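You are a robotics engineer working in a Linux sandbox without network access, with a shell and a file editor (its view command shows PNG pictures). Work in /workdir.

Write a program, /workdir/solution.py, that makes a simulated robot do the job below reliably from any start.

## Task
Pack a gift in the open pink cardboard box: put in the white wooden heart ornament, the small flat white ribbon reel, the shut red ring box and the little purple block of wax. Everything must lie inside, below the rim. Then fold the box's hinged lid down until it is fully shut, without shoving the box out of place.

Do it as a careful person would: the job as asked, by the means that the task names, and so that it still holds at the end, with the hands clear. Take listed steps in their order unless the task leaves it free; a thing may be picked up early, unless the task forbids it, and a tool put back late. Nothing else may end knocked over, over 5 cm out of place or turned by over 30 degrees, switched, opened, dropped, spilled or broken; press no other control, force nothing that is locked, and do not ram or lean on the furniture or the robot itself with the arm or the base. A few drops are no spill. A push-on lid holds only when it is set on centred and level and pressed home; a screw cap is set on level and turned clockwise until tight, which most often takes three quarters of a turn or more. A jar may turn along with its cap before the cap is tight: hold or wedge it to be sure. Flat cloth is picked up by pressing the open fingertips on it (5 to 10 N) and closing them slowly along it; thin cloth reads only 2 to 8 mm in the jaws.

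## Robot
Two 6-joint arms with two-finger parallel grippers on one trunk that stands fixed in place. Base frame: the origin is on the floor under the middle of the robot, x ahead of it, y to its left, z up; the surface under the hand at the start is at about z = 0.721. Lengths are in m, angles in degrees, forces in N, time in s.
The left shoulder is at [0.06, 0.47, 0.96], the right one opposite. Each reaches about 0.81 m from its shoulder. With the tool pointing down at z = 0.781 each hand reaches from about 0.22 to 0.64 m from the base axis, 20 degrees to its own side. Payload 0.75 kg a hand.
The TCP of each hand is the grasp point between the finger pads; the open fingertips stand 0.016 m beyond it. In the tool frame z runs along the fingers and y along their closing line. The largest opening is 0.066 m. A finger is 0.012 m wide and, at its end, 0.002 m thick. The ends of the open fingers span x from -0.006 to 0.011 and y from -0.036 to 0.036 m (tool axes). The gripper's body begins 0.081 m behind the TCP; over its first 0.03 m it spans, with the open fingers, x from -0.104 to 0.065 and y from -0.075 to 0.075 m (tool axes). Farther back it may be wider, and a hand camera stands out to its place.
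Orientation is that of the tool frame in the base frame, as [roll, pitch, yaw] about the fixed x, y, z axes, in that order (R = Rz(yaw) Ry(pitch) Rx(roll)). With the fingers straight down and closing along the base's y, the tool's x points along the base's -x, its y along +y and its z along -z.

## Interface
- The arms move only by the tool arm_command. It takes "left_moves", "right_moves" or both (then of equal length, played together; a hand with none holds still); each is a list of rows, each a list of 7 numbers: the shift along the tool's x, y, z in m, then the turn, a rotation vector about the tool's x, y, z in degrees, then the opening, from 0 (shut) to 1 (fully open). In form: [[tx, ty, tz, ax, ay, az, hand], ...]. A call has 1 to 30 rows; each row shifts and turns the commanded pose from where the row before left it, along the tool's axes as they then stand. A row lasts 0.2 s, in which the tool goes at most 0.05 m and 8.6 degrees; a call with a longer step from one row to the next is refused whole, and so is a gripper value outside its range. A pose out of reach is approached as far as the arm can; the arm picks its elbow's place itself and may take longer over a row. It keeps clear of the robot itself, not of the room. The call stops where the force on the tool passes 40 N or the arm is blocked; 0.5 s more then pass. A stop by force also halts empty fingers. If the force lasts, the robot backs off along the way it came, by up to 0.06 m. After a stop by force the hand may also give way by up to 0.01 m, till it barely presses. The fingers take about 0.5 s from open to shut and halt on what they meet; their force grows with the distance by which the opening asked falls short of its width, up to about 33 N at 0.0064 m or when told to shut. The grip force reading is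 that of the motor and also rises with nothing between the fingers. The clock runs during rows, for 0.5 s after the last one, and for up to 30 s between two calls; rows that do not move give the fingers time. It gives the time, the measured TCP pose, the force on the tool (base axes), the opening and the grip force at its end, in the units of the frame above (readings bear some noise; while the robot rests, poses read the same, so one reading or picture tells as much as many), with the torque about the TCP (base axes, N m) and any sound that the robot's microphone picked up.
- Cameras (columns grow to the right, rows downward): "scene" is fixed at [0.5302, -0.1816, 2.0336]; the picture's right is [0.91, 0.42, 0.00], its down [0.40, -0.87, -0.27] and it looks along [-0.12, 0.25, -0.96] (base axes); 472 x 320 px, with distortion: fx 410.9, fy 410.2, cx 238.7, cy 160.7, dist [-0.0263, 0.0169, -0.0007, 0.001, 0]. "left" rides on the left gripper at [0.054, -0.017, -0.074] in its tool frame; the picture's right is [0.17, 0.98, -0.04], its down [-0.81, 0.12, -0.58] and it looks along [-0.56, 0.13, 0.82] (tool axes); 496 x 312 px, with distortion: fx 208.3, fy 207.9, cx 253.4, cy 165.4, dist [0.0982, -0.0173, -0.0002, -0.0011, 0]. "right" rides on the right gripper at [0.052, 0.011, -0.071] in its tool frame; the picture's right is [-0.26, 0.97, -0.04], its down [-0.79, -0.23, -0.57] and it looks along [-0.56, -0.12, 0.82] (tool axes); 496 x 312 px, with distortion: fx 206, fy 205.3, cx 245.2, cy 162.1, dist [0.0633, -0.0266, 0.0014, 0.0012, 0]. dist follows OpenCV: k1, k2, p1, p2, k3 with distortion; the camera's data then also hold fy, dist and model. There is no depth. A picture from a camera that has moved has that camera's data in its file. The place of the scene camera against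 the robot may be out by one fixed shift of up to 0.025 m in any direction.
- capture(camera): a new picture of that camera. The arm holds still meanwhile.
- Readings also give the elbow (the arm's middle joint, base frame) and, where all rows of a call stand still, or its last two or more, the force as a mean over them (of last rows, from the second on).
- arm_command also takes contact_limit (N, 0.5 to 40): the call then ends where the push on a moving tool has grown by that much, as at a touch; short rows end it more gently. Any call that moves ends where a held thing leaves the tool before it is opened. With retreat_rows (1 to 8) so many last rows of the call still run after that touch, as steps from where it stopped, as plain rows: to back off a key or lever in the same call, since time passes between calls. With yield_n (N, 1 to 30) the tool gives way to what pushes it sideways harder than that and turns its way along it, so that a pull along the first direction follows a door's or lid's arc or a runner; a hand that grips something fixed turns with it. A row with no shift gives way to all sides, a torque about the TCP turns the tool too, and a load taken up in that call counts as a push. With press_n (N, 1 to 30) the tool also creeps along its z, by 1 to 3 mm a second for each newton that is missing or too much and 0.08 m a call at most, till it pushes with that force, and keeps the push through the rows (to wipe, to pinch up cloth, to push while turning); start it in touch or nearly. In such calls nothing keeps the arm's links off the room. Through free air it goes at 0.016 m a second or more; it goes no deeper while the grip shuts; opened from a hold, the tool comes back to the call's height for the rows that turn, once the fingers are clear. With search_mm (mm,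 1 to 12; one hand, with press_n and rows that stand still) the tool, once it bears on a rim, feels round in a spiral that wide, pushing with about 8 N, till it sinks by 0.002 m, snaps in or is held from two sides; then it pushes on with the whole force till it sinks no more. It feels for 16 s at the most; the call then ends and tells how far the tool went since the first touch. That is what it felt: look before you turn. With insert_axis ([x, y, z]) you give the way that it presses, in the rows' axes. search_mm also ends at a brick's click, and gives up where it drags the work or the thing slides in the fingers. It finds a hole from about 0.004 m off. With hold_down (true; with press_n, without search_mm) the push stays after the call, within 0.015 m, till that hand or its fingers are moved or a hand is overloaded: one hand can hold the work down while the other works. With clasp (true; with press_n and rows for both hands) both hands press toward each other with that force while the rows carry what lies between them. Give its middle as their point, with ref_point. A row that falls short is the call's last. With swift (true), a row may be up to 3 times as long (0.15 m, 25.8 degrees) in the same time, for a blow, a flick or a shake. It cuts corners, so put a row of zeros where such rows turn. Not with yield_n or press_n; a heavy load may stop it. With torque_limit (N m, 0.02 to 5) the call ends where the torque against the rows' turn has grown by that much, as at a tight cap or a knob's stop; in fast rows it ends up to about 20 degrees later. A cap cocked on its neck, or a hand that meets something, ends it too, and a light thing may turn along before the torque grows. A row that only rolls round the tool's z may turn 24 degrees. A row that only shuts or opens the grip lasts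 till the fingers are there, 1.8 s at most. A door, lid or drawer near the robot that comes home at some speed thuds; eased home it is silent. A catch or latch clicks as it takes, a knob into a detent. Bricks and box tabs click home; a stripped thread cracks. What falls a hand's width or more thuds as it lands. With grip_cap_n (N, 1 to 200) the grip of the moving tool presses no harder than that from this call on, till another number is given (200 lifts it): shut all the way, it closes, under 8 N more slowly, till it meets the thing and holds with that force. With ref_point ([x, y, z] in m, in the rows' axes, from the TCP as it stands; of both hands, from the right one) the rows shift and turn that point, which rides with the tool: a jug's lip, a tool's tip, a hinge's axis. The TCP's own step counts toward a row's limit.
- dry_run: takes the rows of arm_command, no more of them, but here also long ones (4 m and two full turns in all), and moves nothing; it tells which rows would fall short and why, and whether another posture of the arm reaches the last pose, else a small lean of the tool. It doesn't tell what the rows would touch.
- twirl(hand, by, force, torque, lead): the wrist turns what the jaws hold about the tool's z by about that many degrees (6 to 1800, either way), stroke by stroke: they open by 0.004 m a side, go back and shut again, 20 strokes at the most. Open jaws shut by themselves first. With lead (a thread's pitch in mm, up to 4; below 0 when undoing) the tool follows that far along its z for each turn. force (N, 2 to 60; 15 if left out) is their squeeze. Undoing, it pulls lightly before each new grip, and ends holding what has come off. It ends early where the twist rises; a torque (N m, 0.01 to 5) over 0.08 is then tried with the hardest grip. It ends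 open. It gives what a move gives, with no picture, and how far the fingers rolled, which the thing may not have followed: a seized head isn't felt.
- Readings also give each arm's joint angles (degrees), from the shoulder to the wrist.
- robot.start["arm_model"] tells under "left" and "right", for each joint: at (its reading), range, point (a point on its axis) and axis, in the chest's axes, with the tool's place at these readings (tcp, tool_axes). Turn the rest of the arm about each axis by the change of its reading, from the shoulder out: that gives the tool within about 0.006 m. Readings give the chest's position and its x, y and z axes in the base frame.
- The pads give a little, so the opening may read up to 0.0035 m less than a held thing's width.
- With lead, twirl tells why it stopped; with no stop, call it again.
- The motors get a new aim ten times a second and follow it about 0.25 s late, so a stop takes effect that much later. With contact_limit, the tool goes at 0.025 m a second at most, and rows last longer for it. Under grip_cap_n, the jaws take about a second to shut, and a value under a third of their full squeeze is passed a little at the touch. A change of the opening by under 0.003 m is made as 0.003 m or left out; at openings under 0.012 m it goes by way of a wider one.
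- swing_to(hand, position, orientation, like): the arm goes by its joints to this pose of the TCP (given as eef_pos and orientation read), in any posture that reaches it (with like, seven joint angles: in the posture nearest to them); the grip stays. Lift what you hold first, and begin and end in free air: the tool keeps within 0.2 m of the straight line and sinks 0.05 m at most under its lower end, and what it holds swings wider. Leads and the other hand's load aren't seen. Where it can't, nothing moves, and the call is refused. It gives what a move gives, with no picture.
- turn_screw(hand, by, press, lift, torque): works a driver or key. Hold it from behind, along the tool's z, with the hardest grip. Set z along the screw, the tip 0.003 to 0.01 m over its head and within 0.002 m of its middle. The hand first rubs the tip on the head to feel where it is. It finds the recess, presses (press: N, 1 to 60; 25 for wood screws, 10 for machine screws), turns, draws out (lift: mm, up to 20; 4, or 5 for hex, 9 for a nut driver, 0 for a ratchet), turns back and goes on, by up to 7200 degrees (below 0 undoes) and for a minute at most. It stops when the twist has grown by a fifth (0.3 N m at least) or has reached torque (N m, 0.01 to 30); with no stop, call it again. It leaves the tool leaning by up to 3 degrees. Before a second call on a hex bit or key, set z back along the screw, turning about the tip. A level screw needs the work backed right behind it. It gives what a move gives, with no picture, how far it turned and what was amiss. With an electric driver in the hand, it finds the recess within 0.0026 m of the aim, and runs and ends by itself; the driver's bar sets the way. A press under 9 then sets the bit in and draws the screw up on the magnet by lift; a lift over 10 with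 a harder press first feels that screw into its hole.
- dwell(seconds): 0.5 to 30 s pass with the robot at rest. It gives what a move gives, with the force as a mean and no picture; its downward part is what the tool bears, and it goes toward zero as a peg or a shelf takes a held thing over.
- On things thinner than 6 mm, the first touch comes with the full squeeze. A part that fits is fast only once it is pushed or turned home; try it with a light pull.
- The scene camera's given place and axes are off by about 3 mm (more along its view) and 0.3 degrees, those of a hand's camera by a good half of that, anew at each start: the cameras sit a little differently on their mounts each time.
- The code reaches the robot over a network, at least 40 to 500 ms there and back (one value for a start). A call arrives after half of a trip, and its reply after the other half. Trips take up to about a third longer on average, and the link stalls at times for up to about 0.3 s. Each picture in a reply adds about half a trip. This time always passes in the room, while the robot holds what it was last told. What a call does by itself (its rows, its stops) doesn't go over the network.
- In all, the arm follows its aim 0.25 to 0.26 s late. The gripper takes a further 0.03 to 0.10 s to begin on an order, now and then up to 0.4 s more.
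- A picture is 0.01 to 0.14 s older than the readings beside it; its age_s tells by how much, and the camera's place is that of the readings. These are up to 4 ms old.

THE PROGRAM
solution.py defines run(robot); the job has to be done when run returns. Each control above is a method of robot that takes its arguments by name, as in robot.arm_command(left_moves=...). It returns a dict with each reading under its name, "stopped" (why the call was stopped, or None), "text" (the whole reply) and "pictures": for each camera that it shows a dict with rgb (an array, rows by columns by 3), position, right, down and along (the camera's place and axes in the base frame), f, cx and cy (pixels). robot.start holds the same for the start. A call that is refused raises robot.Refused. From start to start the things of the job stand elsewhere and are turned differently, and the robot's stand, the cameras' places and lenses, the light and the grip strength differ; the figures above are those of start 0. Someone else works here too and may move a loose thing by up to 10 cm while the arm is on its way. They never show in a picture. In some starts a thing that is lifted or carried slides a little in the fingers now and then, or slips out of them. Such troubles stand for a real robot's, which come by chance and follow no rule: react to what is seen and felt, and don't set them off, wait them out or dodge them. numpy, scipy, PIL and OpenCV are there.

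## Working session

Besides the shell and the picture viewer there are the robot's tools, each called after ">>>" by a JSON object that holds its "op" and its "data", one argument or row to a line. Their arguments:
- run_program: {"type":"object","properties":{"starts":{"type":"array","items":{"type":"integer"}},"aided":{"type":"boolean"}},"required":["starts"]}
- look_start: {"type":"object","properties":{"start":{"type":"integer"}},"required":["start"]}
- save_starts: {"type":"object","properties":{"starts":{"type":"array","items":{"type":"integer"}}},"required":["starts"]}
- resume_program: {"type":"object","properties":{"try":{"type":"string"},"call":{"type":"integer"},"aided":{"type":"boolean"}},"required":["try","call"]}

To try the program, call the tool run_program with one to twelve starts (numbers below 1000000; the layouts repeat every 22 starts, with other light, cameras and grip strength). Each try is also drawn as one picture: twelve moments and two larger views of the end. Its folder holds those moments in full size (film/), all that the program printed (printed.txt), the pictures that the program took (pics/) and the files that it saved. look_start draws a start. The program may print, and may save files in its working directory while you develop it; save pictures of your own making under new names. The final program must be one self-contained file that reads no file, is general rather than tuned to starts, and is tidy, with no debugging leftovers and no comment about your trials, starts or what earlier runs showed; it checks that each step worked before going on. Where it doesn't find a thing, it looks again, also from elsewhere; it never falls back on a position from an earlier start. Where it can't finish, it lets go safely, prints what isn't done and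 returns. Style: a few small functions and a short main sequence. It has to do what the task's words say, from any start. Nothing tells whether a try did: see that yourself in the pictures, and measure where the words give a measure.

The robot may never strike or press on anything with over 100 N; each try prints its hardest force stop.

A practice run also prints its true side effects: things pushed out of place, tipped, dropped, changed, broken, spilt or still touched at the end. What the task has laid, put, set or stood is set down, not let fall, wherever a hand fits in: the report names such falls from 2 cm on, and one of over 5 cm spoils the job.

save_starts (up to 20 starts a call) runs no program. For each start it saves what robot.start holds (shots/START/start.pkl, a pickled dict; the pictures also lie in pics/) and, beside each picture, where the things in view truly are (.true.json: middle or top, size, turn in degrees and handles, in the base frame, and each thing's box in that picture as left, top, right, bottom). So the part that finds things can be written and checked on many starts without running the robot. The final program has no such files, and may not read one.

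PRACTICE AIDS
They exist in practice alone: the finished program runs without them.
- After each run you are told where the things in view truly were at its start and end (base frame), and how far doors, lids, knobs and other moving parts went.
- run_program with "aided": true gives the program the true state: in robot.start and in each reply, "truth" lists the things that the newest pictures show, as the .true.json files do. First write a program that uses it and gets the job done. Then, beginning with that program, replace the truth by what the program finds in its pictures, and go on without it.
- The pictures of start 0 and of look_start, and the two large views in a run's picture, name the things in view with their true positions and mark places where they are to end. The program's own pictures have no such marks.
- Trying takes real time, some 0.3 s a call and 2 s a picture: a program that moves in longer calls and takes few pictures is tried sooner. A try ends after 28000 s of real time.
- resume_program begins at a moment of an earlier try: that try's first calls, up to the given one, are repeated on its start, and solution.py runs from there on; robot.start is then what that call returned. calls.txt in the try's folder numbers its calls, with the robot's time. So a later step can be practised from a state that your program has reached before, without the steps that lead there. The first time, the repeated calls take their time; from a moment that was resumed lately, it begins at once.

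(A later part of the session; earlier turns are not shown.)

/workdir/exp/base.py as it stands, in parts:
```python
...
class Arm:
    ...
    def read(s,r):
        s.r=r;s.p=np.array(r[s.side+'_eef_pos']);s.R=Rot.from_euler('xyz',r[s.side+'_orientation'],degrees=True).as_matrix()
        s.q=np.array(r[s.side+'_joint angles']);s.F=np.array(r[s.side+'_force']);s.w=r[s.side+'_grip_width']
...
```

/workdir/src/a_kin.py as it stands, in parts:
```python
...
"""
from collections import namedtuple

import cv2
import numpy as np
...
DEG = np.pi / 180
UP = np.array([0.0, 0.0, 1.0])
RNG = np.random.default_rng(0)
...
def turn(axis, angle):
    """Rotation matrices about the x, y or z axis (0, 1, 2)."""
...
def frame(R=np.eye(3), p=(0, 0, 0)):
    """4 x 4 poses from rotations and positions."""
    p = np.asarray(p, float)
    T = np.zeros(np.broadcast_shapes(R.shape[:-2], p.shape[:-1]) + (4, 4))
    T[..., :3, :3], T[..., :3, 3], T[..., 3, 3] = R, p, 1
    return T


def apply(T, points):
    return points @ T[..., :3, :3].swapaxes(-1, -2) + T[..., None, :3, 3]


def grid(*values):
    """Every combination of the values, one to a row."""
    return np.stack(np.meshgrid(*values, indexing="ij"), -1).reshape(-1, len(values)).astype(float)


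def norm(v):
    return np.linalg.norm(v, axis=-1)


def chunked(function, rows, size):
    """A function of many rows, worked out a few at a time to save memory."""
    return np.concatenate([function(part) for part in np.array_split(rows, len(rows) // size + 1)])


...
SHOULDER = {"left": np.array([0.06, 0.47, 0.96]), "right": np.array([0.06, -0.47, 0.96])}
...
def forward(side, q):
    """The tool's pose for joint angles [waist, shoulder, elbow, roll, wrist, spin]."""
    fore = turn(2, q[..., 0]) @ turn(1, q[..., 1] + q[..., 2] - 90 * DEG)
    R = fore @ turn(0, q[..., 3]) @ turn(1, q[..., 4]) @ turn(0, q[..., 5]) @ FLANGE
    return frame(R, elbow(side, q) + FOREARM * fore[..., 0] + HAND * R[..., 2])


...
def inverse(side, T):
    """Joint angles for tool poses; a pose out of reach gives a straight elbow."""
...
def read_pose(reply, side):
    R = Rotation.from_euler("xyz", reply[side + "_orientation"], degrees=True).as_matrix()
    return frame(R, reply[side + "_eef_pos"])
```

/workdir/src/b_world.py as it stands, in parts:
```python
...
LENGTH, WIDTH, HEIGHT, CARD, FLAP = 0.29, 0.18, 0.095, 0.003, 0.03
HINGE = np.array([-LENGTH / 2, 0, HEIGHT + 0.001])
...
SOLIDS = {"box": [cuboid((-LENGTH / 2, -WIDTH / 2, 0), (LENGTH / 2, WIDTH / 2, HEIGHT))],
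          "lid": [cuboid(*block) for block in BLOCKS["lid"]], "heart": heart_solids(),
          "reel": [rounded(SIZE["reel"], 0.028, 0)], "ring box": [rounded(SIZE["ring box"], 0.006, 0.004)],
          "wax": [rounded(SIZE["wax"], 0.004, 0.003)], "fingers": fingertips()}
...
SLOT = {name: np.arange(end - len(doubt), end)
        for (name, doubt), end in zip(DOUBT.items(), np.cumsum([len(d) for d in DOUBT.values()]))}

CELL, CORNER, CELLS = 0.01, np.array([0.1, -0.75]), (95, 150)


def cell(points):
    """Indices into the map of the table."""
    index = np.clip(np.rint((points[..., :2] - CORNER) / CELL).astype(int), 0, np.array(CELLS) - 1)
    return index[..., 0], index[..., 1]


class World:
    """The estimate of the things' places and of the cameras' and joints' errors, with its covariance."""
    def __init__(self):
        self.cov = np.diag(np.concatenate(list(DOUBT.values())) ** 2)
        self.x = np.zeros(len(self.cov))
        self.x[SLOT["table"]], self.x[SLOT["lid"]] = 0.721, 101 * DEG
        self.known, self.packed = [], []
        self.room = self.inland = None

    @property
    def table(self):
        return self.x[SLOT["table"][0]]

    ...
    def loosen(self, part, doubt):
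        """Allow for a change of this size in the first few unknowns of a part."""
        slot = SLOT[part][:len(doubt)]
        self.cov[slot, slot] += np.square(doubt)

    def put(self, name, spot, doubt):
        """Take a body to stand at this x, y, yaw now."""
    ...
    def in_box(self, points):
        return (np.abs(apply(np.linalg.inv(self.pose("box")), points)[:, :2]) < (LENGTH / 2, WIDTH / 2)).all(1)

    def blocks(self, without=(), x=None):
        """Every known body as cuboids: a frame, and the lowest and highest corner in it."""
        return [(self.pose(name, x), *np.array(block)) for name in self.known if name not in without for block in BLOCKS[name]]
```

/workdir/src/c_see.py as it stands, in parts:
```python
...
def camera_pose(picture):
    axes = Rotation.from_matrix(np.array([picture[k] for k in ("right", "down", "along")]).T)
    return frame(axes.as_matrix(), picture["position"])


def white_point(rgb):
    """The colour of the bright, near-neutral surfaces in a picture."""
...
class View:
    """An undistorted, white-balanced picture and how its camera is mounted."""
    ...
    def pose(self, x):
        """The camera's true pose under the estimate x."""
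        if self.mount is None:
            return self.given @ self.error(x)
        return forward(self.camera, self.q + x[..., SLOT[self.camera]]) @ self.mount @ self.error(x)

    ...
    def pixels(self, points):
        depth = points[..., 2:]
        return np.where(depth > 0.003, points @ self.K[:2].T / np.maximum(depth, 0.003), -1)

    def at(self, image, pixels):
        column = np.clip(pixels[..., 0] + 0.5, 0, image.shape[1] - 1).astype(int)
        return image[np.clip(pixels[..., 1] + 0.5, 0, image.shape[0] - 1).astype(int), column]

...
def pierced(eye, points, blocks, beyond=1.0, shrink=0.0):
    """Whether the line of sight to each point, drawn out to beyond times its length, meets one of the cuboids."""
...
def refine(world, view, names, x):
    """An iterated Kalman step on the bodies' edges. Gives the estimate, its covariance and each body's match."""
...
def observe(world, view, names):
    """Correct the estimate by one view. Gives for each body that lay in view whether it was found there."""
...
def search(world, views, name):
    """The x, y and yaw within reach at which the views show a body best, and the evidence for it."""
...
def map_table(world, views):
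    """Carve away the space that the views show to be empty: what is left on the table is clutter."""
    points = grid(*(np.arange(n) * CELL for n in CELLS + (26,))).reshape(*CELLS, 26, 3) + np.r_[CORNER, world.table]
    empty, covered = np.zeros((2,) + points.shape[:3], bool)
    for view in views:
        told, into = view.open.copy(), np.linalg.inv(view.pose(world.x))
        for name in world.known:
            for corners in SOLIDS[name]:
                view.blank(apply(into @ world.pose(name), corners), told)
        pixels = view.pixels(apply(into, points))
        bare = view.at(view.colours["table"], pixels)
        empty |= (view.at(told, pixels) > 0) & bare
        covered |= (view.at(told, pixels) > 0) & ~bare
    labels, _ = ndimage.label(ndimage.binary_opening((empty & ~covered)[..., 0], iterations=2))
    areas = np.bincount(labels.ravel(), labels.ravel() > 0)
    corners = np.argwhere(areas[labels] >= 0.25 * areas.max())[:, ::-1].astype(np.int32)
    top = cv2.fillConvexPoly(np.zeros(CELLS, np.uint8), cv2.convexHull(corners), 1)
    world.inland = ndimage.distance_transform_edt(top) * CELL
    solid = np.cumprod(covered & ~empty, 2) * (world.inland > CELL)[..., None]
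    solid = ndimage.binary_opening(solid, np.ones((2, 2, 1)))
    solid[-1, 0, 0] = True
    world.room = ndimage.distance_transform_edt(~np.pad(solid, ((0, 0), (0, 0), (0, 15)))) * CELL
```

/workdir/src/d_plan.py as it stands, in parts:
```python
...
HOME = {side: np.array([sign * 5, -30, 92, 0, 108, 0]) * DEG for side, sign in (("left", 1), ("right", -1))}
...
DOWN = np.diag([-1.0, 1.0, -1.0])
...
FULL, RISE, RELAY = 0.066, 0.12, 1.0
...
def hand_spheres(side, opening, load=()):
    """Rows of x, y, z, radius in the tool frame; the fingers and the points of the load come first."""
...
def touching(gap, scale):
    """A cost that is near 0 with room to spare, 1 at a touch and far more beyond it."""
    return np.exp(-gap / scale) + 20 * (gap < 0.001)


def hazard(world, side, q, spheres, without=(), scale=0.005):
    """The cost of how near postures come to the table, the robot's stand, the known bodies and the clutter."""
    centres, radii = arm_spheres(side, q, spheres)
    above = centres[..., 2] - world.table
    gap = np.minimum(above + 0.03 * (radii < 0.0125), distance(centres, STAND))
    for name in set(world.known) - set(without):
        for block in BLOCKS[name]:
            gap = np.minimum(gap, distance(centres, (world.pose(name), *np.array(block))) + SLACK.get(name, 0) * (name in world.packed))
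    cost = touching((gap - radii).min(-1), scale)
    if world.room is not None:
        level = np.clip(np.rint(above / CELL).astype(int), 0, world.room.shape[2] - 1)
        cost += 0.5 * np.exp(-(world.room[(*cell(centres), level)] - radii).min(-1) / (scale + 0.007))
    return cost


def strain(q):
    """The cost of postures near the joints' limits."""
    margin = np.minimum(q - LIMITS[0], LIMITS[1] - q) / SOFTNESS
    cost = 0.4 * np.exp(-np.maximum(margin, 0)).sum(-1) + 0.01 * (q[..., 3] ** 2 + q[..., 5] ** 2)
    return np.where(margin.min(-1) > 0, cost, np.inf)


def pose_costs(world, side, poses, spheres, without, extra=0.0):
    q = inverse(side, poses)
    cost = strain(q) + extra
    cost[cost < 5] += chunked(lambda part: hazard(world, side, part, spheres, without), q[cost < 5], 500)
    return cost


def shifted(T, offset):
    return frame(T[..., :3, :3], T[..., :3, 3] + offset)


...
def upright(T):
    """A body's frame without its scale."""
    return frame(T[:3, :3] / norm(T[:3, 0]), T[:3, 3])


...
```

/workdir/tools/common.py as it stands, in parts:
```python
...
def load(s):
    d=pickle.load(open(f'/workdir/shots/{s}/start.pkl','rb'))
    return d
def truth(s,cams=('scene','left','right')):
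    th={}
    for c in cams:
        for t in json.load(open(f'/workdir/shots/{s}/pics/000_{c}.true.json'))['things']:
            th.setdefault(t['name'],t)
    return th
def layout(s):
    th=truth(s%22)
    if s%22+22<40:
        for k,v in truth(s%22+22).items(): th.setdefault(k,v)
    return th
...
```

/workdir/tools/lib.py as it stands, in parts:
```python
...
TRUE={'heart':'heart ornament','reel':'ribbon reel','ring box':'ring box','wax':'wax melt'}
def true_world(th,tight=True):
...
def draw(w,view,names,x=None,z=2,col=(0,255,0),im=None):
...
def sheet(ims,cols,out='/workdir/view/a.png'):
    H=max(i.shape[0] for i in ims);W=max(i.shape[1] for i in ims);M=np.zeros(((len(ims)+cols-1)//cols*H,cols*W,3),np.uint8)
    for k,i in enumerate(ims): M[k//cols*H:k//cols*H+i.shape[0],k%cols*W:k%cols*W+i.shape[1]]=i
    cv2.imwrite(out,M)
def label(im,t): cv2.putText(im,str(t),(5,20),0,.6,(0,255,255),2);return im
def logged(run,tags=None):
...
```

View /workdir/start0/pics/000_scene.png

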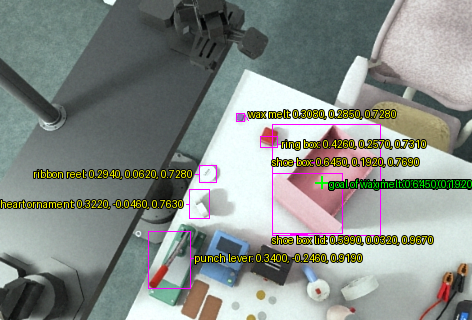

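```bash
cd /workdir && ls exp runs tools && cat tools/common.py && cat solution.py | head -120 && python3 - <<'E'
import sys; sys.path.insert(0,'tools')
from common import *
import json
print(json.dumps(layout(0))[:3000])
E
```

```text
exp:
base.py
col.py
e1.py
e2.py
e3.py
e4.py
kin.py

runs:
003_start0
004_start0
005_start0
006_start13
006_start14
006_start17
006_start3
007_start13
007_start17
007_start3

tools:
common.py
crops.py
lib.py
mont.py
study.py
study2.py
study3.py
summ.py
import json,pickle,numpy as np,cv2
def load(s):
    d=pickle.load(open(f'/workdir/shots/{s}/start.pkl','rb'))
    return d
def truth(s,cams=('scene','left','right')):
    th={}
    for c in cams:
        for t in json.load(open(f'/workdir/shots/{s}/pics/000_{c}.true.json'))['things']:
            th.setdefault(t['name'],t)
    return th
def layout(s):
    th=truth(s%22)
    if s%22+22<40:
        for k,v in truth(s%22+22).items(): th.setdefault(k,v)
    return th
def proj(p,P):
    R=np.array([p['right'],p['down'],p['along']])
    q=(np.asarray(P,float)-p['position'])@R.T
    x=q[...,0]/q[...,2];y=q[...,1]/q[...,2]
    k1,k2,p1,p2,k3=p['dist'];r2=x*x+y*y
    d=1+k1*r2+k2*r2*r2+k3*r2**3
    return np.stack([p['f']*(x*d+2*p1*x*y+p2*(r2+2*x*x))+p['cx'],p['fy']*(y*d+p1*(r2+2*y*y)+2*p2*x*y)+p['cy']],-1)
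import numpy as np, pickle, cv2, time
from scipy.spatial.transform import Rotation as Rot
np.set_printoptions(precision=4,suppress=True,linewidth=200)
LOG=[]
def eul(R): return Rot.from_matrix(R).as_euler('xyz',degrees=True)
def rv(v): return Rot.from_rotvec(np.radians(v)).as_matrix()
def down(yaw=0,tilt=0,az=0):
    R=rv([0,0,yaw])@np.diag([-1.,1,-1])
    return rv(tilt*np.array([np.sin(np.radians(az)),-np.cos(np.radians(az)),0]))@R
class Arm:
    def __init__(s,robot,side):
        s.robot=robot;s.side=side;s.read(robot.start);s.cp=s.p.copy();s.cR=s.R.copy();s.grip=1.0
    def read(s,r):
        s.r=r;s.p=np.array(r[s.side+'_eef_pos']);s.R=Rot.from_euler('xyz',r[s.side+'_orientation'],degrees=True).as_matrix()
        s.q=np.array(r[s.side+'_joint angles']);s.F=np.array(r[s.side+'_force']);s.w=r[s.side+'_grip_width']
    def rows(s,p,R,step=0.045,turn=8,grip=None,base=None):
        p0,R0=base or (s.cp,s.cR)
        g=s.grip if grip is None else grip
        w=Rot.from_matrix(R0.T@R).as_rotvec()
        n=int(max(1,np.ceil(np.linalg.norm(p-p0)/step),np.ceil(np.degrees(np.linalg.norm(w))/turn)))
        out=[];Rc=R0
        for i in range(n):
            out.append([*(Rc.T@(p-p0)/n),*np.degrees(w/n),g]);Rc=Rc@Rot.from_rotvec(w/n).as_matrix()
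        return [[float(x) for x in r] for r in out]
    def go(s,p,R=None,step=0.045,grip=None,tag='',meas=False,**kw):
        p=np.array(p,float);R=s.cR if R is None else R
        rows=s.rows(p,R,step,grip=grip,base=(s.p,s.R) if meas else None)
        if grip is not None: s.grip=grip
        for i in range(0,len(rows),30):
            r=s.robot.arm_command(**{s.side+'_moves':rows[i:i+30]},**kw);s.read(r)
            if r['stopped']: break
        s.cp,s.cR=p,R
        print(f"{tag} t={r['t']:.1f} {s.side} cmd",p,'err mm',np.round((s.p-p)*1e3,1),'rot',np.round(np.degrees(Rot.from_matrix(s.R@R.T).as_rotvec()),1),'F',s.F,'w',s.w,'q',s.q,'stop',r['stopped'],list(r.get('pictures',{})))
        return r
def snap(robot,cam,tag=''):
    r=robot.capture(camera=cam);LOG.append((tag,cam,r));return r
def save():
    pickle.dump(LOG,open('log.pkl','wb'))
SH={'left':np.array([.06,.47,.96]),'right':np.array([.06,-.47,.96])}
L1,L2,L3,OFF=np.hypot(.3,.05955),.3,.1997,np.arctan2(.05955,.3)
RT=np.array([[0,0,1.],[0,1,0],[-1,0,0]])
def ra(i,a):
    a=np.asarray(a,float);R=np.zeros(a.shape+(3,3));j,k=(i+1)%3,(i+2)%3
    R[...,i,i]=1;R[...,j,j]=R[...,k,k]=np.cos(a);R[...,k,j]=np.sin(a);R[...,j,k]=-np.sin(a);return R
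def fk(side,q):
    q=np.radians(q);B=ra(2,q[...,0]);E=SH[side]+L1*(B@ra(1,q[...,1]+OFF))[...,2]
    F=B@ra(1,q[...,1]+q[...,2]-np.pi/2);W=E+L2*F[...,0];R=F@ra(0,q[...,3])@ra(1,q[...,4])@ra(0,q[...,5])@RT
    return W+L3*R[...,2],R
def ik(side,p,R):
    d=p-L3*R[...,2]-SH[side];D=np.linalg.norm(d,axis=-1);q1=np.arctan2(d[...,1],d[...,0])
    up=np.arcsin(d[...,2]/D)+np.arccos(np.clip((L1**2+D**2-L2**2)/(2*L1*D),-1,1))
    bend=np.arccos(np.clip((D**2-L1**2-L2**2)/(2*L1*L2),-1,1));q2=np.pi/2-up-OFF;q3=bend+OFF
    M=np.swapaxes(ra(2,q1)@ra(1,q2+q3-np.pi/2),-1,-2)@R@RT.T
    return np.degrees(np.stack([q1,q2,q3,np.arctan2(M[...,1,0],-M[...,2,0]),np.arccos(np.clip(M[...,0,0],-1,1)),np.arctan2(M[...,0,1],M[...,0,2])],-1))
def jgo(A,q,grip=None,step=0.04,tag='',still=0,**kw):
    q0=ik(A.side,A.cp,A.cR);q=np.array(q,float)
    P,R=fk(A.side,np.linspace(q0,q,40))
    n=int(np.ceil(max(1,np.linalg.norm(np.diff(P,axis=0),axis=1).max()*39/step,np.degrees(Rot.from_matrix(np.swapaxes(R[:-1],1,2)@R[1:]).magnitude()).max()*39/8)))
    P,R=fk(A.side,np.linspace(q0,q,n+1));P[0],R[0]=A.cp,A.cR
    if grip is not None: A.grip=grip
    rows=[[*map(float,R[i].T@(P[i+1]-P[i])),*map(float,np.degrees(Rot.from_matrix(R[i].T@R[i+1]).as_rotvec())),A.grip] for i in range(n)]+[[0]*6+[A.grip]]*still
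    for i in range(0,len(rows),30):
        r=A.robot.arm_command(**{A.side+'_moves':rows[i:i+30]},**kw);A.read(r)
        if r['stopped']: break
    A.cp,A.cR=P[-1],R[-1];qm=ik(A.side,A.p,A.R)
    extra=[l for l in r['text'].split('\n') if not l.startswith(('t:','left_','right_','chest')) and 'joints allow' not in l]
    LOG.append((tag,'move',dict(side=A.side,q0=q0,qc=q,qm=qm,r=r)))
    if tag: print(f"{tag} t={r['t']:.1f} q",q.round(1),'dq',(qm-q).round(2),'mm',((A.p-A.cp)*1e3).round(1),'F',A.F,'w',A.w,extra)
    if 'commanded pose is now the measured' in r['text']: A.cp,A.cR=A.p.copy(),A.R.copy()
    return r
def pgo(A,p,R=None,**kw): return jgo(A,ik(A.side,np.array(p,float),A.cR if R is None else R),**kw)
def hull_pts():
    P=[[x,y,z] for x in(-.03,.03) for y in np.linspace(-.075,.075,5) for z in(-.075,-.1)]+[[0,y,.016] for y in(-.036,.036)]+[[0,y,-.03] for y in(-.06,.06)]
    P+=[[.065,0,-.07],[-.105,0,-.095],[-.105,0,-.135],[0,0,-.15],[0,0,-.2],[0,0,-.24]]
    return np.array(P)
def safe(side,Q,T,zmin):
    p,R=fk(side,Q);X=p[:,None]+np.einsum('nij,kj->nki',R,hull_pts())
    q=np.radians(Q);E=SH[side]+L1*(ra(2,q[:,0])@ra(1,q[:,1]+OFF))[...,2];W=p-L3*R[...,2]
    X=np.concatenate([X,E[:,None]+np.linspace(0,1,6)[None,:,None]*(W-E)[:,None]],1)
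    l=T['shoe box lid'];pv=np.array(l['pivot']);a=np.array(l['axis']);a/=np.linalg.norm(a);u=np.array(l['handles'][0])-pv;u/=np.linalg.norm(u);n=np.cross(a,u)
    loc=(X-pv-u*.145)@np.array([a,u,n]).T
    d=np.linalg.norm(np.maximum(np.abs(loc)-[.09,.145,.03],0),axis=-1)
    low=np.where((X[...,1]<-.2)&(X[...,0]>.2),1.0,zmin)
    return (d.min(1)>.06)&(X[...,2]>low).all(1)&(p[:,0]>.15)
def run(robot):
    T={t['name']:t for t in robot.start['truth']};rng=np.random.default_rng(1)
    A={s:Arm(robot,s) for s in('left','right')};home={}
    for s,g in(('left',1),('right',-1)):
        home[s]=np.array([g*10,-25,85,0,100,0.]);q=ik(s,A[s].cp,A[s].cR);jgo(A[s],[q[0],*home[s][1:]]);jgo(A[s],home[s])
    snap(robot,'scene','scene')
    c=np.array(T['shoe box']['centre'])
    for s in A:
        a=A[s];pic=robot.start['pictures'][s];Rc=a.R*0
        p0=np.array(robot.start[s+'_eef_pos']);R0=Rot.from_euler('xyz',robot.start[s+'_orientation'],degrees=True).as_matrix()
        Rc=np.array([pic['right'],pic['down'],pic['along']])@R0;tc=R0.T@(pic['position']-p0)
        n=0
        for it in range(200000):
            q=rng.uniform([-80,-30,22,-50,20,-170],[80,66,130,50,115,170]) if it%2 else rng.uniform([-80,30,22,-40,20,-170],[80,66,70,40,100,170])
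            if q[0]*(1 if s=='left' else -1)>0: continue
            p,R=fk(s,q)
            if R[2,2]>-.6: continue
            v=Rc@(R.T@(c-p)-tc)
            if v[2]<.2 or abs(v[0]/v[2])>.55 or not -.55<v[1]/v[2]<-.25 or np.linalg.norm(v)>.6: continue
            q0=ik(s,a.cp,a.cR)
            if not safe(s,np.linspace(q0,q,30),T,.88).all(): continue
            jgo(a,q,still=1);LOG.append(('v','read',a.r));snap(robot,s,'v');n+=1
            if n==14: break
        print(s,n,it)
        q=ik(s,a.cp,a.cR);jgo(a,[q[0],*home[s][1:5],q[5]]);jgo(a,home[s])
    save()
{"heart ornament": {"name": "heart ornament", "centre": [0.322, -0.046, 0.763], "size": [0.094, 0.022, 0.083], "yaw": -33.0, "tilt": 0, "foot_top_z": [0.721, 0.804], "box": [189, 189, 209, 218]}, "shoe box": {"name": "shoe box", "centre": [0.645, 0.192, 0.769], "size": [0.18, 0.29, 0.095], "yaw": 164.0, "tilt": 0, "foot_top_z": [0.721, 0.816], "box": [272, 124, 380, 235]}, "ribbon reel": {"name": "ribbon reel", "centre": [0.294, 0.062, 0.728], "size": [0.056, 0.056, 0.014], "yaw": 72.0, "tilt": 0, "foot_top_z": [0.721, 0.735], "box": [199, 165, 216, 182]}, "ring box": {"name": "ring box", "centre": [0.426, 0.257, 0.731], "size": [0.048, 0.048, 0.02], "yaw": 92.0, "tilt": 0, "foot_top_z": [0.721, 0.741], "box": [260, 136, 277, 147]}, "wax melt": {"name": "wax melt", "centre": [0.308, 0.285, 0.728], "size": [0.024, 0.024, 0.014], "yaw": -173.0, "tilt": 0, "foot_top_z": [0.721, 0.735], "box": [236, 113, 244, 121]}, "shoe box lid": {"name": "shoe box lid", "centre": [0.599, 0.032, 0.967], "handles": [[0.593, 0.01, 1.104]], "moves": "turns", "axis": [0.96, -0.27, 0.0], "pivot": [0.605, 0.053, 0.817], "now": 98.0, "shut_open": [0.0, 105.0], "box": [272, 173, 342, 233]}, "punch lever": {"name": "punch lever", "centre":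 [0.34, -0.246, 0.919], "handles": [[0.341, -0.274, 0.948]], "moves": "turns", "axis": [1.0, 0.03, 0.0], "pivot": [0.337, -0.147, 0.83], "now": -0.0, "shut_open": [0.0, 35.0], "box": [148, 231, 190, 288]}, "punch ram": {"name": "punch ram", "centre": [0.339, -0.197, 0.81], "moves": "slides", "axis": [0.0, 0.0, -1.0], "now": -0.0, "shut_open": [0.0, 0.016]}}
```

```bash
cd /workdir && cat > /tmp/l1.py <<'E'
exec(open('/workdir/tools/lib.py').read())
for s in range(22):
    th=layout(s);w=true_world(th);b=w.x[SLOT['box']];h=w.pose('lid')[:3,3]
    print(f"{s:2} box {b[0]:.2f} {b[1]:5.2f} yaw {((b[2]/DEG+180)%360-180):4.0f} hinge {h[0]:.2f} {h[1]:5.2f}",*[f"| {w.x[SLOT[n]][0]:.2f} {w.x[SLOT[n]][1]:5.2f} t{th[TRUE[n]]['tilt']}" if n in w.known else '| ?' for n in GIFTS])
sz={}
for s in range(40):
    for k,t in truth(s).items():
        if 'size' in t: sz.setdefault(k,set()).add(tuple(t['size']))
print(sz)
p=load(0)['pictures']['left'];print({k:v for k,v in p.items() if k!='rgb'})
print(load(0)['text'][:1500])
E
python3 /tmp/l1.py; cat runs/007_start3/calls.txt | head -8
```

```text
 0 box 0.65  0.19 yaw   74 hinge 0.61  0.05 | 0.32 -0.05 t0 | 0.29  0.06 t0 | 0.43  0.26 t0 | 0.31  0.28 t0
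 1 box 0.65  0.13 yaw   62 hinge 0.58  0.00 | 0.68 -0.16 t0 | 0.61 -0.13 t0 | 0.47 -0.03 t0 | 0.43  0.15 t0
 2 box 0.58  0.15 yaw   70 hinge 0.53  0.01 | 0.64 -0.18 t0 | 0.53 -0.14 t0 | 0.46 -0.03 t0 | 0.41  0.02 t0
 3 box 0.57  0.03 yaw  130 hinge 0.66 -0.09 | 0.30 -0.20 t0 | 0.28 -0.12 t0 | 0.31  0.01 t0 | 0.29  0.14 t0
 4 box 0.45  0.37 yaw -171 hinge 0.59  0.39 | 0.55  0.08 t0 | 0.40  0.04 t0 | 0.34  0.09 t0 | 0.25  0.20 t0
 5 box 0.51  0.03 yaw -106 hinge 0.55  0.17 | 0.36 -0.28 t0 | 0.44 -0.18 t0 | 0.31 -0.10 t0 | 0.35  0.06 t0
 6 box 0.61  0.15 yaw   74 hinge 0.57  0.01 | 0.70 -0.20 t0 | 0.41  0.03 t0 | 0.43 -0.06 t0 | 0.59 -0.17 t0
 7 box 0.56 -0.01 yaw -123 hinge 0.64  0.11 | 0.47 -0.27 t0 | 0.35  0.09 t0 | 0.35 -0.03 t0 | 0.30 -0.12 t0
 8 box 0.54 -0.04 yaw  -30 hinge 0.41  0.03 | 0.43 -0.19 t0 | 0.36 -0.10 t0 | 0.43  0.17 t0 | 0.31  0.18 t0
 9 box 0.64  0.19 yaw -121 hinge 0.72  0.31 | 0.47 -0.07 t0 | 0.30  0.06 t0 | 0.31  0.20 t0 | 0.31  0.27 t0
10 box 0.59 -0.14 yaw  -65 hinge 0.53 -0.00 | 0.30 -0.32 t0 | 0.29 -0.16 t0 | 0.26 -0.02 t0 | 0.32  0.12 t0
11 box 0.62  0.09 yaw   70 hinge 0.57 -0.05 | 0.64 -0.21 t0 | 0.41  0.06 t0 | 0.45 -0.08 t0 | 0.58 -0.23 t0
12 box 0.60  0.07 yaw   66 hinge 0.54 -0.06 | 0.35 -0.05 t0 | 0.36  0.10 t0 | 0.34  0.18 t0 | 0.37  0.26 t0
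13 box 0.59 -0.10 yaw  -48 hinge 0.49  0.00 | 0.27 -0.24 t0 | 0.36  0.03 t0 | 0.32 -0.14 t0 | 0.31 -0.04 t0
14 box 0.45  0.15 yaw  107 hinge 0.49  0.01 | 0.40 -0.21 t0 | 0.34 -0.06 t0 | 0.29  0.05 t0 | 0.27  0.14 t0
15 box 0.61 -0.06 yaw  -72 hinge 0.57  0.07 | 0.42 -0.27 t0 | 0.37 -0.18 t0 | 0.36 -0.09 t0 | 0.36  0.06 t0
16 box 0.53  0.07 yaw -134 hinge 0.63  0.17 | 0.64 -0.25 t0 | 0.62 -0.10 t0 | 0.44 -0.13 t0 | 0.37 -0.04 t0
17 box 0.54 -0.01 yaw -115 hinge 0.60  0.12 | 0.28 -0.25 t0 | 0.30 -0.12 t0 | 0.36 -0.04 t0 | 0.32  0.15 t0
18 box 0.61  0.10 yaw   90 hinge 0.61 -0.05 | 0.38 -0.10 t0 | 0.33  0.16 t0 | 0.34  0.25 t0 | 0.47  0.25 t0
19 box 0.58 -0.05 yaw  -86 hinge 0.57  0.10 | 0.31 -0.21 t0 | 0.33 -0.04 t0 | 0.31  0.08 t0 | 0.37 -0.10 t0
20 box 0.57  0.03 yaw -109 hinge 0.62  0.16 | 0.33 -0.32 t0 | 0.34 -0.20 t0 | 0.34  0.09 t0 | 0.32 -0.05 t0
21 box 0.52 -0.03 yaw  -74 hinge 0.48  0.11 | 0.39 -0.21 t0 | 0.33  0.07 t0 | 0.29 -0.13 t0 | 0.30 -0.04 t0
{'heart ornament': {(0.094, 0.022, 0.083)}, 'shoe box': {(0.18, 0.29, 0.095)}, 'ribbon reel': {(0.056, 0.056, 0.014)}, 'ring box': {(0.048, 0.048, 0.02)}, 'wax melt': {(0.024, 0.024, 0.014)}, 'leather punch press': {(0.09, 0.235, 0.121)}, 'leather tab': {(0.05, 0.11, 0.003)}, 'label printer': {(0.11, 0.138, 0.062)}}
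{'position': array([0.22, 0.21, 1.28]), 'right': array([-0.17,  0.98,  0.05]), 'down': array([0.81, 0.11, 0.57]), 'along': array([ 0.56,  0.14, -0.82]), 'f': 208.3, 'cx': 253.4, 'cy': 165.4, 'fy': 207.9, 'dist': array([ 0.1 , -0.02, -0.  , -0.  ,  0.  ]), 'model': 'radial', 'age_s': 0.024}
t: 0.0
left_eef_pos: [0.2757, 0.2233, 1.2038]
left_orientation: [179.6, -0.3, -180.0]
left_force: [0.0, 0.5, 0.9]
left_ft_torque: [0.0, 0.01, -0.01]
left_grip_width: 0.0661
left_grasp_force: 0.1
left_joint angles: [48.9, 1.3, 0.0, 59.8, 0.0, 119.4, 48.8]
left_elbow: [0.104, 0.4201, 1.259]
right_eef_pos: [0.3002, -0.4699, 1.1581]
right_orientation: [179.9, -0.4, 179.9]
right_force: [0.1, -0.1, -0.2]
right_ft_torque: [0.04, 0.02, -0.01]
right_grip_width: 0.0661
right_grasp_force: 0.1
right_joint angles: [-0.1, -19.3, 0.0, 90.9, 0.1, 108.9, 0.0]
right_elbow: [0.0168, -0.4701, 1.263]
chest position: [0.0001, 0.0, 0.9598]
chest axes: [[1.0, 0.0, 0.0], [0.0, 1.0, 0.0], [0.0, 0.0, 1.0]]
1 1.3 s arm_command
2 2.5 s arm_command
3 4.9 s arm_command
4 7.6 s arm_command
5 7.9 s capture
6 12.4 s arm_command
7 12.7 s capture
8 19.7 s arm_command
```

```bash
cd /workdir && cat > /tmp/v1.py <<'E'
exec(open('/workdir/tools/lib.py').read())
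s,vs=logged('007_start3')
w=true_world(layout(s))
sheet([label(draw(w,v,[],z=1),v.camera) for v in (vs[0],vs[3],vs[6],vs[15],vs[18],vs[22])],3)
E
python3 /tmp/v1.py
```

```text
(no output)
```

View /workdir/view/a.png

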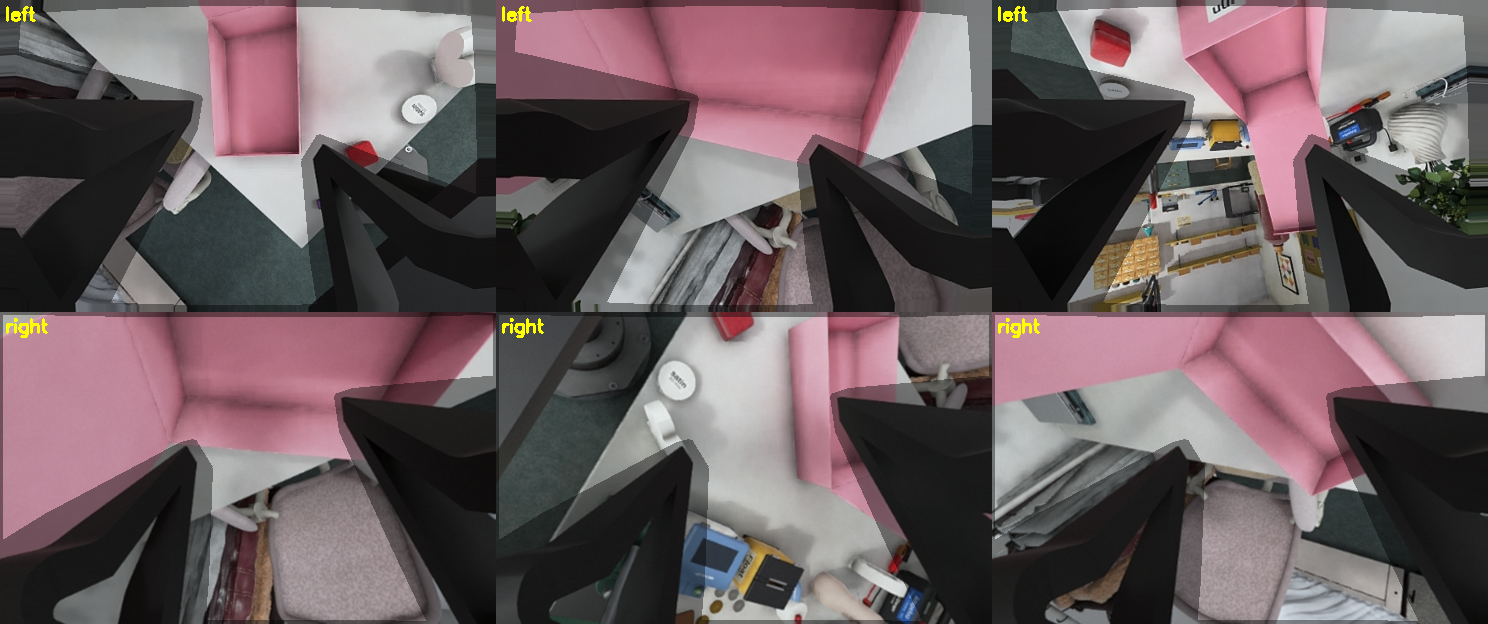

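```bash
cd /workdir && python3 - <<'E'
import re
p='src/b_world.py';s=open(p).read()
s=s.replace('''CELL, CORNER, CELLS = 0.01, np.array([0.1, -0.75]), (95, 150)
''','''CELL, CORNER, CELLS, LEVELS, TALLEST = 0.01, np.array([0.1, -0.75]), (95, 150), 41, 26
''')
s=s.replace('''        self.room = self.inland = None
''','''        # Distances to the nearest clutter and to the table's edge; until they are mapped, clutter may be anywhere.
        self.room = np.broadcast_to(np.maximum(np.arange(LEVELS) - TALLEST, 0) * CELL, CELLS + (LEVELS,))
        self.inland = np.ones(CELLS)
''')
open(p,'w').write(s)
p='src/c_see.py';s=open(p).read()
s=s.replace("CELLS + (26,))).reshape(*CELLS, 26, 3)","CELLS + (TALLEST,))).reshape(*CELLS, TALLEST, 3)").replace("(0, 15)))) * CELL","(0, LEVELS - TALLEST)))) * CELL")
open(p,'w').write(s)
p='src/d_plan.py';s=open(p).read()
s=s.replace('''    cost = touching((gap - radii).min(-1), scale)
    if world.room is not None:
        level = np.clip(np.rint(above / CELL).astype(int), 0, world.room.shape[2] - 1)
        cost += 0.5 * np.exp(-(world.room[(*cell(centres), level)] - radii).min(-1) / (scale + 0.007))
    return cost
''','''    room = world.room[(*cell(centres), np.clip(np.rint(above / CELL).astype(int), 0, LEVELS - 1))]
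    return touching((gap - radii).min(-1), scale) + 0.5 * np.exp(-(room - radii).min(-1) / (scale + 0.007))
''')
s=s.replace('''def pose_costs(world, side, poses, spheres, without, extra=0.0):''','''def pose_costs(world, side, poses, spheres, without=(), extra=0.0, scale=0.005):''')
s=s.replace("hazard(world, side, part, spheres, without), q[cost < 5], 500)","hazard(world, side, part, spheres, without, scale), q[cost < 5], 500)")
s=s.rstrip()+'\n\n\n'
open(p,'w').write(s)
p='src/a_kin.py';s=open(p).read()
s=s.replace("from collections import namedtuple\n","from collections import namedtuple\nfrom copy import copy\n")
open(p,'w').write(s)
E
cat > src/e_path.py <<'E'
def route(world, side, start, goal, spheres, held=()):
    """A smooth path of postures that keeps clear of everything, and keeps a load low and over the table."""
    t = np.linspace(0, 1, 101)[:, None]
    curve = np.hstack([(1 - t) ** 3, 3 * t * (1 - t) ** 2, 3 * t ** 2 * (1 - t), t ** 3])

    def cost(controls):
        q = curve[2::4] @ controls
        tcp = forward(side, q)[..., :3, 3]
        risk = hazard(world, side, q, spheres, held, 0.012) + np.minimum(strain(q), 100)
        if held:
            risk += 3 * (tcp[..., 2] - world.table) + 0.5 * (world.inland[cell(tcp)] < 0.02)
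        return risk.mean(1) + 0.3 * norm(np.diff(tcp, axis=1)).sum(1) + 0.05 * norm(np.diff(q, axis=1)).sum(1)

    even = np.linspace(start, goal, 4)
    folded = np.c_[np.array([start, start, goal, goal])[:, 0], np.tile(HOME[side][1:5], (4, 1)), even[:, 5]]
    folds = np.linspace(0, 1.3, 6)
    trials = even + grid([0], folds, folds, [0])[..., None] * (folded - even)
    for width in (15, 10, 5):
        best = trials[np.argsort(chunked(cost, trials, 20))[:4]]
        nudges = RNG.normal(size=(4, 25, 4, 6)) * width * DEG * np.array([0, 1, 1, 0])[:, None]
        trials = np.r_[best, (best[:, None] + nudges).reshape(-1, 4, 6)]
    return curve @ trials[np.argmin(chunked(cost, trials, 20))]


def in_sight(world, view, camera, points, without=()):
    """Which points a picture like this view would show from this pose of its camera."""
    shown = view.at(view.open, view.pixels(apply(np.linalg.inv(camera), points))) > 0
    return shown & ~pierced(camera[:3, 3], points, world.blocks(without), 0.98)


def viewpoint(world, view, start, points, worth, reach, without=()):
    """A safe posture from which a hand's camera sees as much of the points' worth as it can, from about this far."""
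    side, count = view.camera, 4000
    spin, slant, roll, aside, pitch = RNG.uniform((-180, 0, -180, -25, -30), (180, 50, 180, 25, -5), (count, 5)).T * DEG
    R = turn(2, spin) @ turn(0, np.pi + slant) @ turn(2, roll)
    aims = points[RNG.choice(len(points), count, p=worth / worth.sum())]
    cameras = frame(R @ turn(1, aside) @ turn(0, pitch), aims - R[:, :, 2] * reach * RNG.uniform(0.8, 1.2, (count, 1)))
    poses = cameras @ np.linalg.inv(view.mount)
    q = inverse(side, poses)
    cost = pose_costs(world, side, poses, hand_spheres(side, FULL), extra=0.03 * norm(q - start), scale=0.012)
    best = np.argsort(cost)[:250]
    seen = np.array([in_sight(world, view, cameras[i], points, without) @ worth for i in best])
    best = best[np.argmin(cost[best] - seen / max(seen.max(), 1e-9))]
    return q[best] if cost[best] < 1 else None


TIP, TIP_RADIUS = np.array([0.004, 0, 0.011]), 0.006


def on_lid(world, angles, ways, gap=0.0):
    """Tool poses with the shut fingertips on the lid's back. A way is: how far out and aside, yaw, tilt, spin, roll-along."""
    out, aside, yaw, tilt, spin, along = np.moveaxis(ways, -1, 0)
    box = upright(world.pose("box"))
    spot = np.stack([out, aside, np.full_like(out, CARD + TIP_RADIUS + gap)], -1)
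    tip = apply(box @ frame(turn(1, -angles), HINGE), spot[..., None, :])[..., 0, :]
    R = box[:3, :3] @ turn(1, -along * angles) @ turn(2, yaw) @ turn(1, tilt) @ turn(2, spin) @ DOWN
    return frame(R, tip - R @ TIP)


def plan_stroke(world):
    """The arm and the way that push the lid farthest from where it stands, and the lid's angles from first to last."""
    now, strokes = world.x[SLOT["lid"][0]], []
    angles = np.r_[now + 12 * DEG, np.linspace(now, 0, int(now / (9 * DEG)) + 2)]
    ways = RNG.uniform((0.15, -0.06, -np.pi, 0, -np.pi, 0), (0.275, 0.06, np.pi, 55 * DEG, np.pi, 0.8), (4000, 6))
    for side in SHOULDER:
        cost, trial = 3 * (0.275 - ways[:, 0]) + 2 * abs(ways[:, 1]), copy(world)
        before = inverse(side, on_lid(world, angles[0], ways))
        for count, angle in enumerate(angles, 1):
            trial.x = np.where(np.arange(len(world.x)) == SLOT["lid"][0], min(angle, now), world.x)
            poses = on_lid(world, angle, ways, 0.02)
            q = inverse(side, shifted(on_lid(world, angle, ways), -0.015 * UP))
            jump, before = abs(q - before).max(1) > 40 * DEG, q
            extra = np.where(jump | (cost > 2), np.inf, strain(q))
            cost = cost + pose_costs(trial, side, poses, hand_spheres(side, 0), extra=extra, scale=0.008) / len(angles) * 2
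            if count > 2 and cost.min() < 2:
                strokes.append((cost.min() + 2 * angle, side, ways[np.argmin(cost)], angles[:count]))
    return min(strokes, key=lambda stroke: stroke[0])[1:] if strokes else None


E
cat > src/f_arm.py <<'E'
# ---------------------------------------------------------------- moving

# How far each joint stays off its command after turning down and after turning up, until it has been measured.
LAG = np.array([(0.25, 2.0, 0.75, 0.6, 0.4, 0.3), (-0.25, -0.5, -0.55, -0.6, -0.4, -0.3)]) * DEG
SQUEEZE = 15


class Trouble(Exception):
    """A step did not work out."""


class Camera:
    """Takes pictures, and balances their colours by the first few."""

    def __init__(self, robot, name):
        self.robot, self.name, self.whites, self.mount = robot, name, [], None
        if name in SHOULDER:
            picture = robot.start["pictures"][name]
            self.mount = np.linalg.inv(read_pose(robot.start, name)) @ camera_pose(picture)
            self.sample = View(picture, white_point(picture["rgb"]), name, self.mount, FULL)

    def view(self, opening=FULL):
        picture = self.robot.capture(camera=self.name)["pictures"][self.name]
        if len(self.whites) < 3:
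            self.whites.append(white_point(picture["rgb"]))
        return View(picture, np.median(self.whites, 0), self.name, self.mount, opening)


class Arm:
    """Moves an arm to true postures: its commands allow for the joints' offsets and lead them by their lag."""

    def __init__(self, robot, world, side):
        self.robot, self.world, self.side, self.camera = robot, world, side, Camera(robot, side)
        self.reply, self.aim = robot.start, read_pose(robot.start, side)
        self.lag, self.opening, self.held, self.load = LAG.copy(), FULL, (), ()

    @property
    def q(self):
        return inverse(self.side, read_pose(self.reply, self.side)) + self.world.x[SLOT[self.side]]

    @property
    def pose(self):
        return forward(self.side, self.q)

    @property
    def width(self):
        return self.reply[self.side + "_grip_width"]

    def send(self, aims, **options):
        """Command these tool poses, one to a row."""
        for part in np.split(aims, range(30, len(aims), 30)):
            steps = np.linalg.inv(np.r_[[self.aim], part[:-1]]) @ part
            turns = Rotation.from_matrix(steps[:, :3, :3]).as_rotvec(degrees=True)
            rows = np.c_[steps[:, :3, 3], turns, np.full(len(part), self.opening / FULL)]
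            self.reply = self.robot.arm_command(**{self.side + "_moves": rows.tolist()}, **options)
            self.aim = part[-1]
            if self.reply["stopped"]:
                self.aim = read_pose(self.reply, self.side)
                raise Trouble(f"the {self.side} arm was stopped: {self.reply['stopped']}")

    def follow(self, path, pace=1.0):
        """Go along a dense path of postures, easing in and out; at a pace of 1 the rows are as long as is allowed."""
        offset, sent = self.world.x[SLOT[self.side]], inverse(self.side, self.aim)
        heading, lag, commands = np.full(6, -1), path[0] - offset - sent, [sent]
        turning = path[0].copy()
        for q in path[1:]:
            moved = abs(q - turning) > 0.06 * DEG
            heading, turning = np.where(moved, q > turning, heading), np.where(moved, q, turning)
            lag = np.where(moved, self.lag[heading, range(6)], lag)
            commands.append(q - offset - lag)
        poses = forward(self.side, np.array(commands))
        steps = np.linalg.inv(poses[:-1]) @ poses[1:]
        effort = np.maximum(norm(steps[:, :3, 3]) / 0.04, Rotation.from_matrix(steps[:, :3, :3]).magnitude() / (7 * DEG))
        effort = np.r_[0, np.cumsum(effort + 1e-9)]
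        count = int(effort[-1] / pace) + 3
        speed = np.minimum(np.minimum(np.arange(count) + 1, count - np.arange(count)) / 3, 1)
        marks = np.r_[np.cumsum(speed) / speed.sum(), 1] * effort[-1]
        self.send(forward(self.side, np.array([np.interp(marks, effort, joint) for joint in np.transpose(commands)]).T))
        surprise = np.clip(self.q - offset - commands[-1] - lag, -DEG, DEG) * (heading >= 0)
        self.lag += surprise * np.where(heading == np.arange(2)[:, None], 1, 0.5)

    def line(self, goal, pace=0.4):
        """Go straight to a tool pose."""
        start, t = self.pose, np.linspace(0, 1, 41)[:, None]
        swing = Rotation.from_matrix(start[:3, :3].T @ goal[:3, :3]).as_rotvec()
        R = start[:3, :3] @ Rotation.from_rotvec(t * swing).as_matrix()
        self.follow(inverse(self.side, frame(R, start[:3, 3] + t * (goal[:3, 3] - start[:3, 3]))), pace)

    def settle(self, goal, within=0.001):
        for _ in range(3):
            if norm(self.pose[:3, 3] - goal[:3, 3]) > within:
                self.line(goal, 0.2)

    def travel(self, goal):
        """Go to a posture by a free route."""
        spheres = hand_spheres(self.side, self.width, self.load)
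        self.follow(route(self.world, self.side, self.q, goal, spheres, self.held), 0.7 if self.held else 1)

    def fingers(self, opening):
        self.opening = opening
        self.send(np.tile(self.aim, (5, 1, 1)), grip_cap_n=SQUEEZE)

    def view(self):
        self.world.loosen(self.side, np.full(6, 0.05 * DEG))
        return self.camera.view(self.width)


E
mkdir -p dev && cat > dev/spy.py <<'E'


# ---- development only
import pickle, time, traceback
np.set_printoptions(precision=2, suppress=True, linewidth=220)
class Spy:
    def __init__(s, robot):
        s.robot, s.start, s.Refused, s.log = robot, robot.start, robot.Refused, [('start', {}, robot.start)]
    def __getattr__(s, name):
        def call(**kw):
            r = getattr(s.robot, name)(**kw); s.log.append((name, kw, r))
            extra = [l for l in r.get('text', '').split('\n') if l and not l.startswith(('t:', 'left_', 'right_', 'chest')) and 'joints allow' not in l] if name != 'capture' else []
            if extra or r.get('stopped'): print(f'   [{len(s.log)-1}]', r.get('stopped'), extra)
            return r
        return call
_run = run
def run(robot):
    spy = SPY[0] = Spy(robot)
    try: _run(spy)
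    except Exception: print(traceback.format_exc())
    pickle.dump(spy.log, open('log.pkl', 'wb'))
SPY = [None]
E
cat > dev/survey.py <<'E'
def landmarks(world, view):
    return observe(world, view, world.known + ["fingers"])

def run(robot):
    world = World(); arms = [Arm(robot, world, side) for side in SHOULDER]; scene = Camera(robot, "scene")
    for arm in arms: arm.follow(np.linspace(arm.q, HOME[arm.side], 40))
    views = [scene.view()]
    for name in ("box", "ring box", "wax"):
        spot, score = search(world, views, name); print(name, spot, score)
        world.put(name, spot, [0.03, 0.03, 0.1])
        world.x, world.cov, m = refine(world, views[0], [name] + ["lid"] * (name == "box"), world.x)
    xy = grid(np.arange(0.22, 0.8, 0.04), np.arange(-0.46, 0.47, 0.04))
    points = np.c_[xy, np.full(len(xy), world.table + 0.02)]
    points = points[~world.in_box(points)]
    rim = apply(world.pose("box"), SOLIDS["box"][0])
    worth = np.ones(len(points))
    for arm in arms:
        for k in range(4):
            t = time.process_time()
            q = viewpoint(world, arm.camera.sample, arm.q, np.r_[points, rim], np.r_[worth / worth.sum(), np.full(8, 0.2 if k == 0 else 0.04)], 0.5)
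            arm.travel(q); e = (arm.q - q) / DEG
            view = arm.view(); found = landmarks(world, view); views.append(view)
            worth *= np.where(in_sight(world, view, view.pose(world.x), points), 0.3, 1)
            print(len(SPY[0].log) - 1, arm.side, q / DEG, e, arm.pose[:3, 3], [n for n in found if not found[n]], f'{worth.mean():.2f} {time.process_time() - t:.1f}s')
        arm.travel(HOME[arm.side])
        print(arm.lag / DEG, world.x[SLOT[arm.side]] / DEG)
E
cat > /tmp/p2.py <<'E'
exec(open('/workdir/tools/lib.py').read())
for s in map(int,sys.argv[1:]):
    w=true_world(layout(s));w.room=np.full(CELLS+(41,),.3);w.known=['box','lid'];line=f'{s:2}';t0=time.time()
    for k in range(4):
        r=plan_stroke(w)
        if r is None: line+=' NONE';break
        side,way,ang=r;line+=f" | {side[0]} out {way[0]:.2f} {way[1]:5.2f} tilt {way[3]/DEG:2.0f} al {way[5]:.1f} ->{ang[-1]/DEG:3.0f}"
        w.x[SLOT['lid']]=ang[-1]
        if ang[-1]==0: break
    print(line,f'{time.time()-t0:.0f}s')
E
export OMP_NUM_THREADS=1; (python3 /tmp/p2.py $(seq 0 10) > /tmp/o1 & python3 /tmp/p2.py $(seq 11 21) > /tmp/o2; wait); cat /tmp/o1 /tmp/o2
cat src/[a-f]_*.py dev/survey.py dev/spy.py > solution.py
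```

```text
 0 | r out 0.27  0.01 tilt 19 al 0.6 -> 89 | l out 0.20  0.06 tilt 49 al 0.4 -> 36 | l out 0.27  0.04 tilt 27 al 0.3 ->  0 0s
 1 | l out 0.20  0.06 tilt 51 al 0.0 ->  0 0s
 2 | r out 0.22  0.04 tilt 54 al 0.1 -> 61 | l out 0.27  0.04 tilt 39 al 0.4 ->  0 0s
 3 | r out 0.23  0.05 tilt 55 al 0.5 -> 44 | r out 0.27  0.05 tilt 41 al 0.7 ->  0 0s
 4 NONE 0s
 5 | l out 0.27  0.01 tilt 35 al 0.2 ->  0 0s
 6 | r out 0.16  0.03 tilt 48 al 0.2 -> 62 | l out 0.24  0.03 tilt 36 al 0.0 ->  0 0s
 7 | l out 0.27 -0.04 tilt 48 al 0.7 ->  0 0s
 8 | r out 0.27 -0.04 tilt 33 al 0.3 ->  0 0s
 9 NONE 0s
10 | r out 0.18 -0.04 tilt 54 al 0.5 -> 33 | r out 0.26  0.00 tilt 36 al 0.4 ->  0 0s
11 | r out 0.18  0.06 tilt 40 al 0.2 -> 51 | l out 0.27  0.04 tilt 49 al 0.0 ->  0 0s
12 | r out 0.19  0.02 tilt 51 al 0.1 -> 44 | l out 0.26  0.02 tilt 38 al 0.1 ->  0 0s
13 | r out 0.27 -0.03 tilt 44 al 0.3 ->  0 0s
14 | r out 0.21  0.03 tilt 54 al 0.1 ->  0 0s
15 | l out 0.17 -0.01 tilt 50 al 0.1 -> 34 | r out 0.27 -0.04 tilt 43 al 0.2 ->  0 0s
16 | l out 0.19 -0.06 tilt 42 al 0.2 -> 17 | l out 0.27 -0.00 tilt 34 al 0.7 ->  0 0s
17 | l out 0.27 -0.05 tilt 33 al 0.1 ->  0 0s
18 | r out 0.16  0.04 tilt 48 al 0.1 -> 34 | l out 0.27  0.02 tilt 42 al 0.4 ->  0 0s
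19 | l out 0.16 -0.01 tilt 47 al 0.2 ->  0 0s
20 | l out 0.27 -0.00 tilt 46 al 0.0 ->  0 0s
21 | l out 0.24 -0.05 tilt 49 al 0.1 ->  0 0s
```

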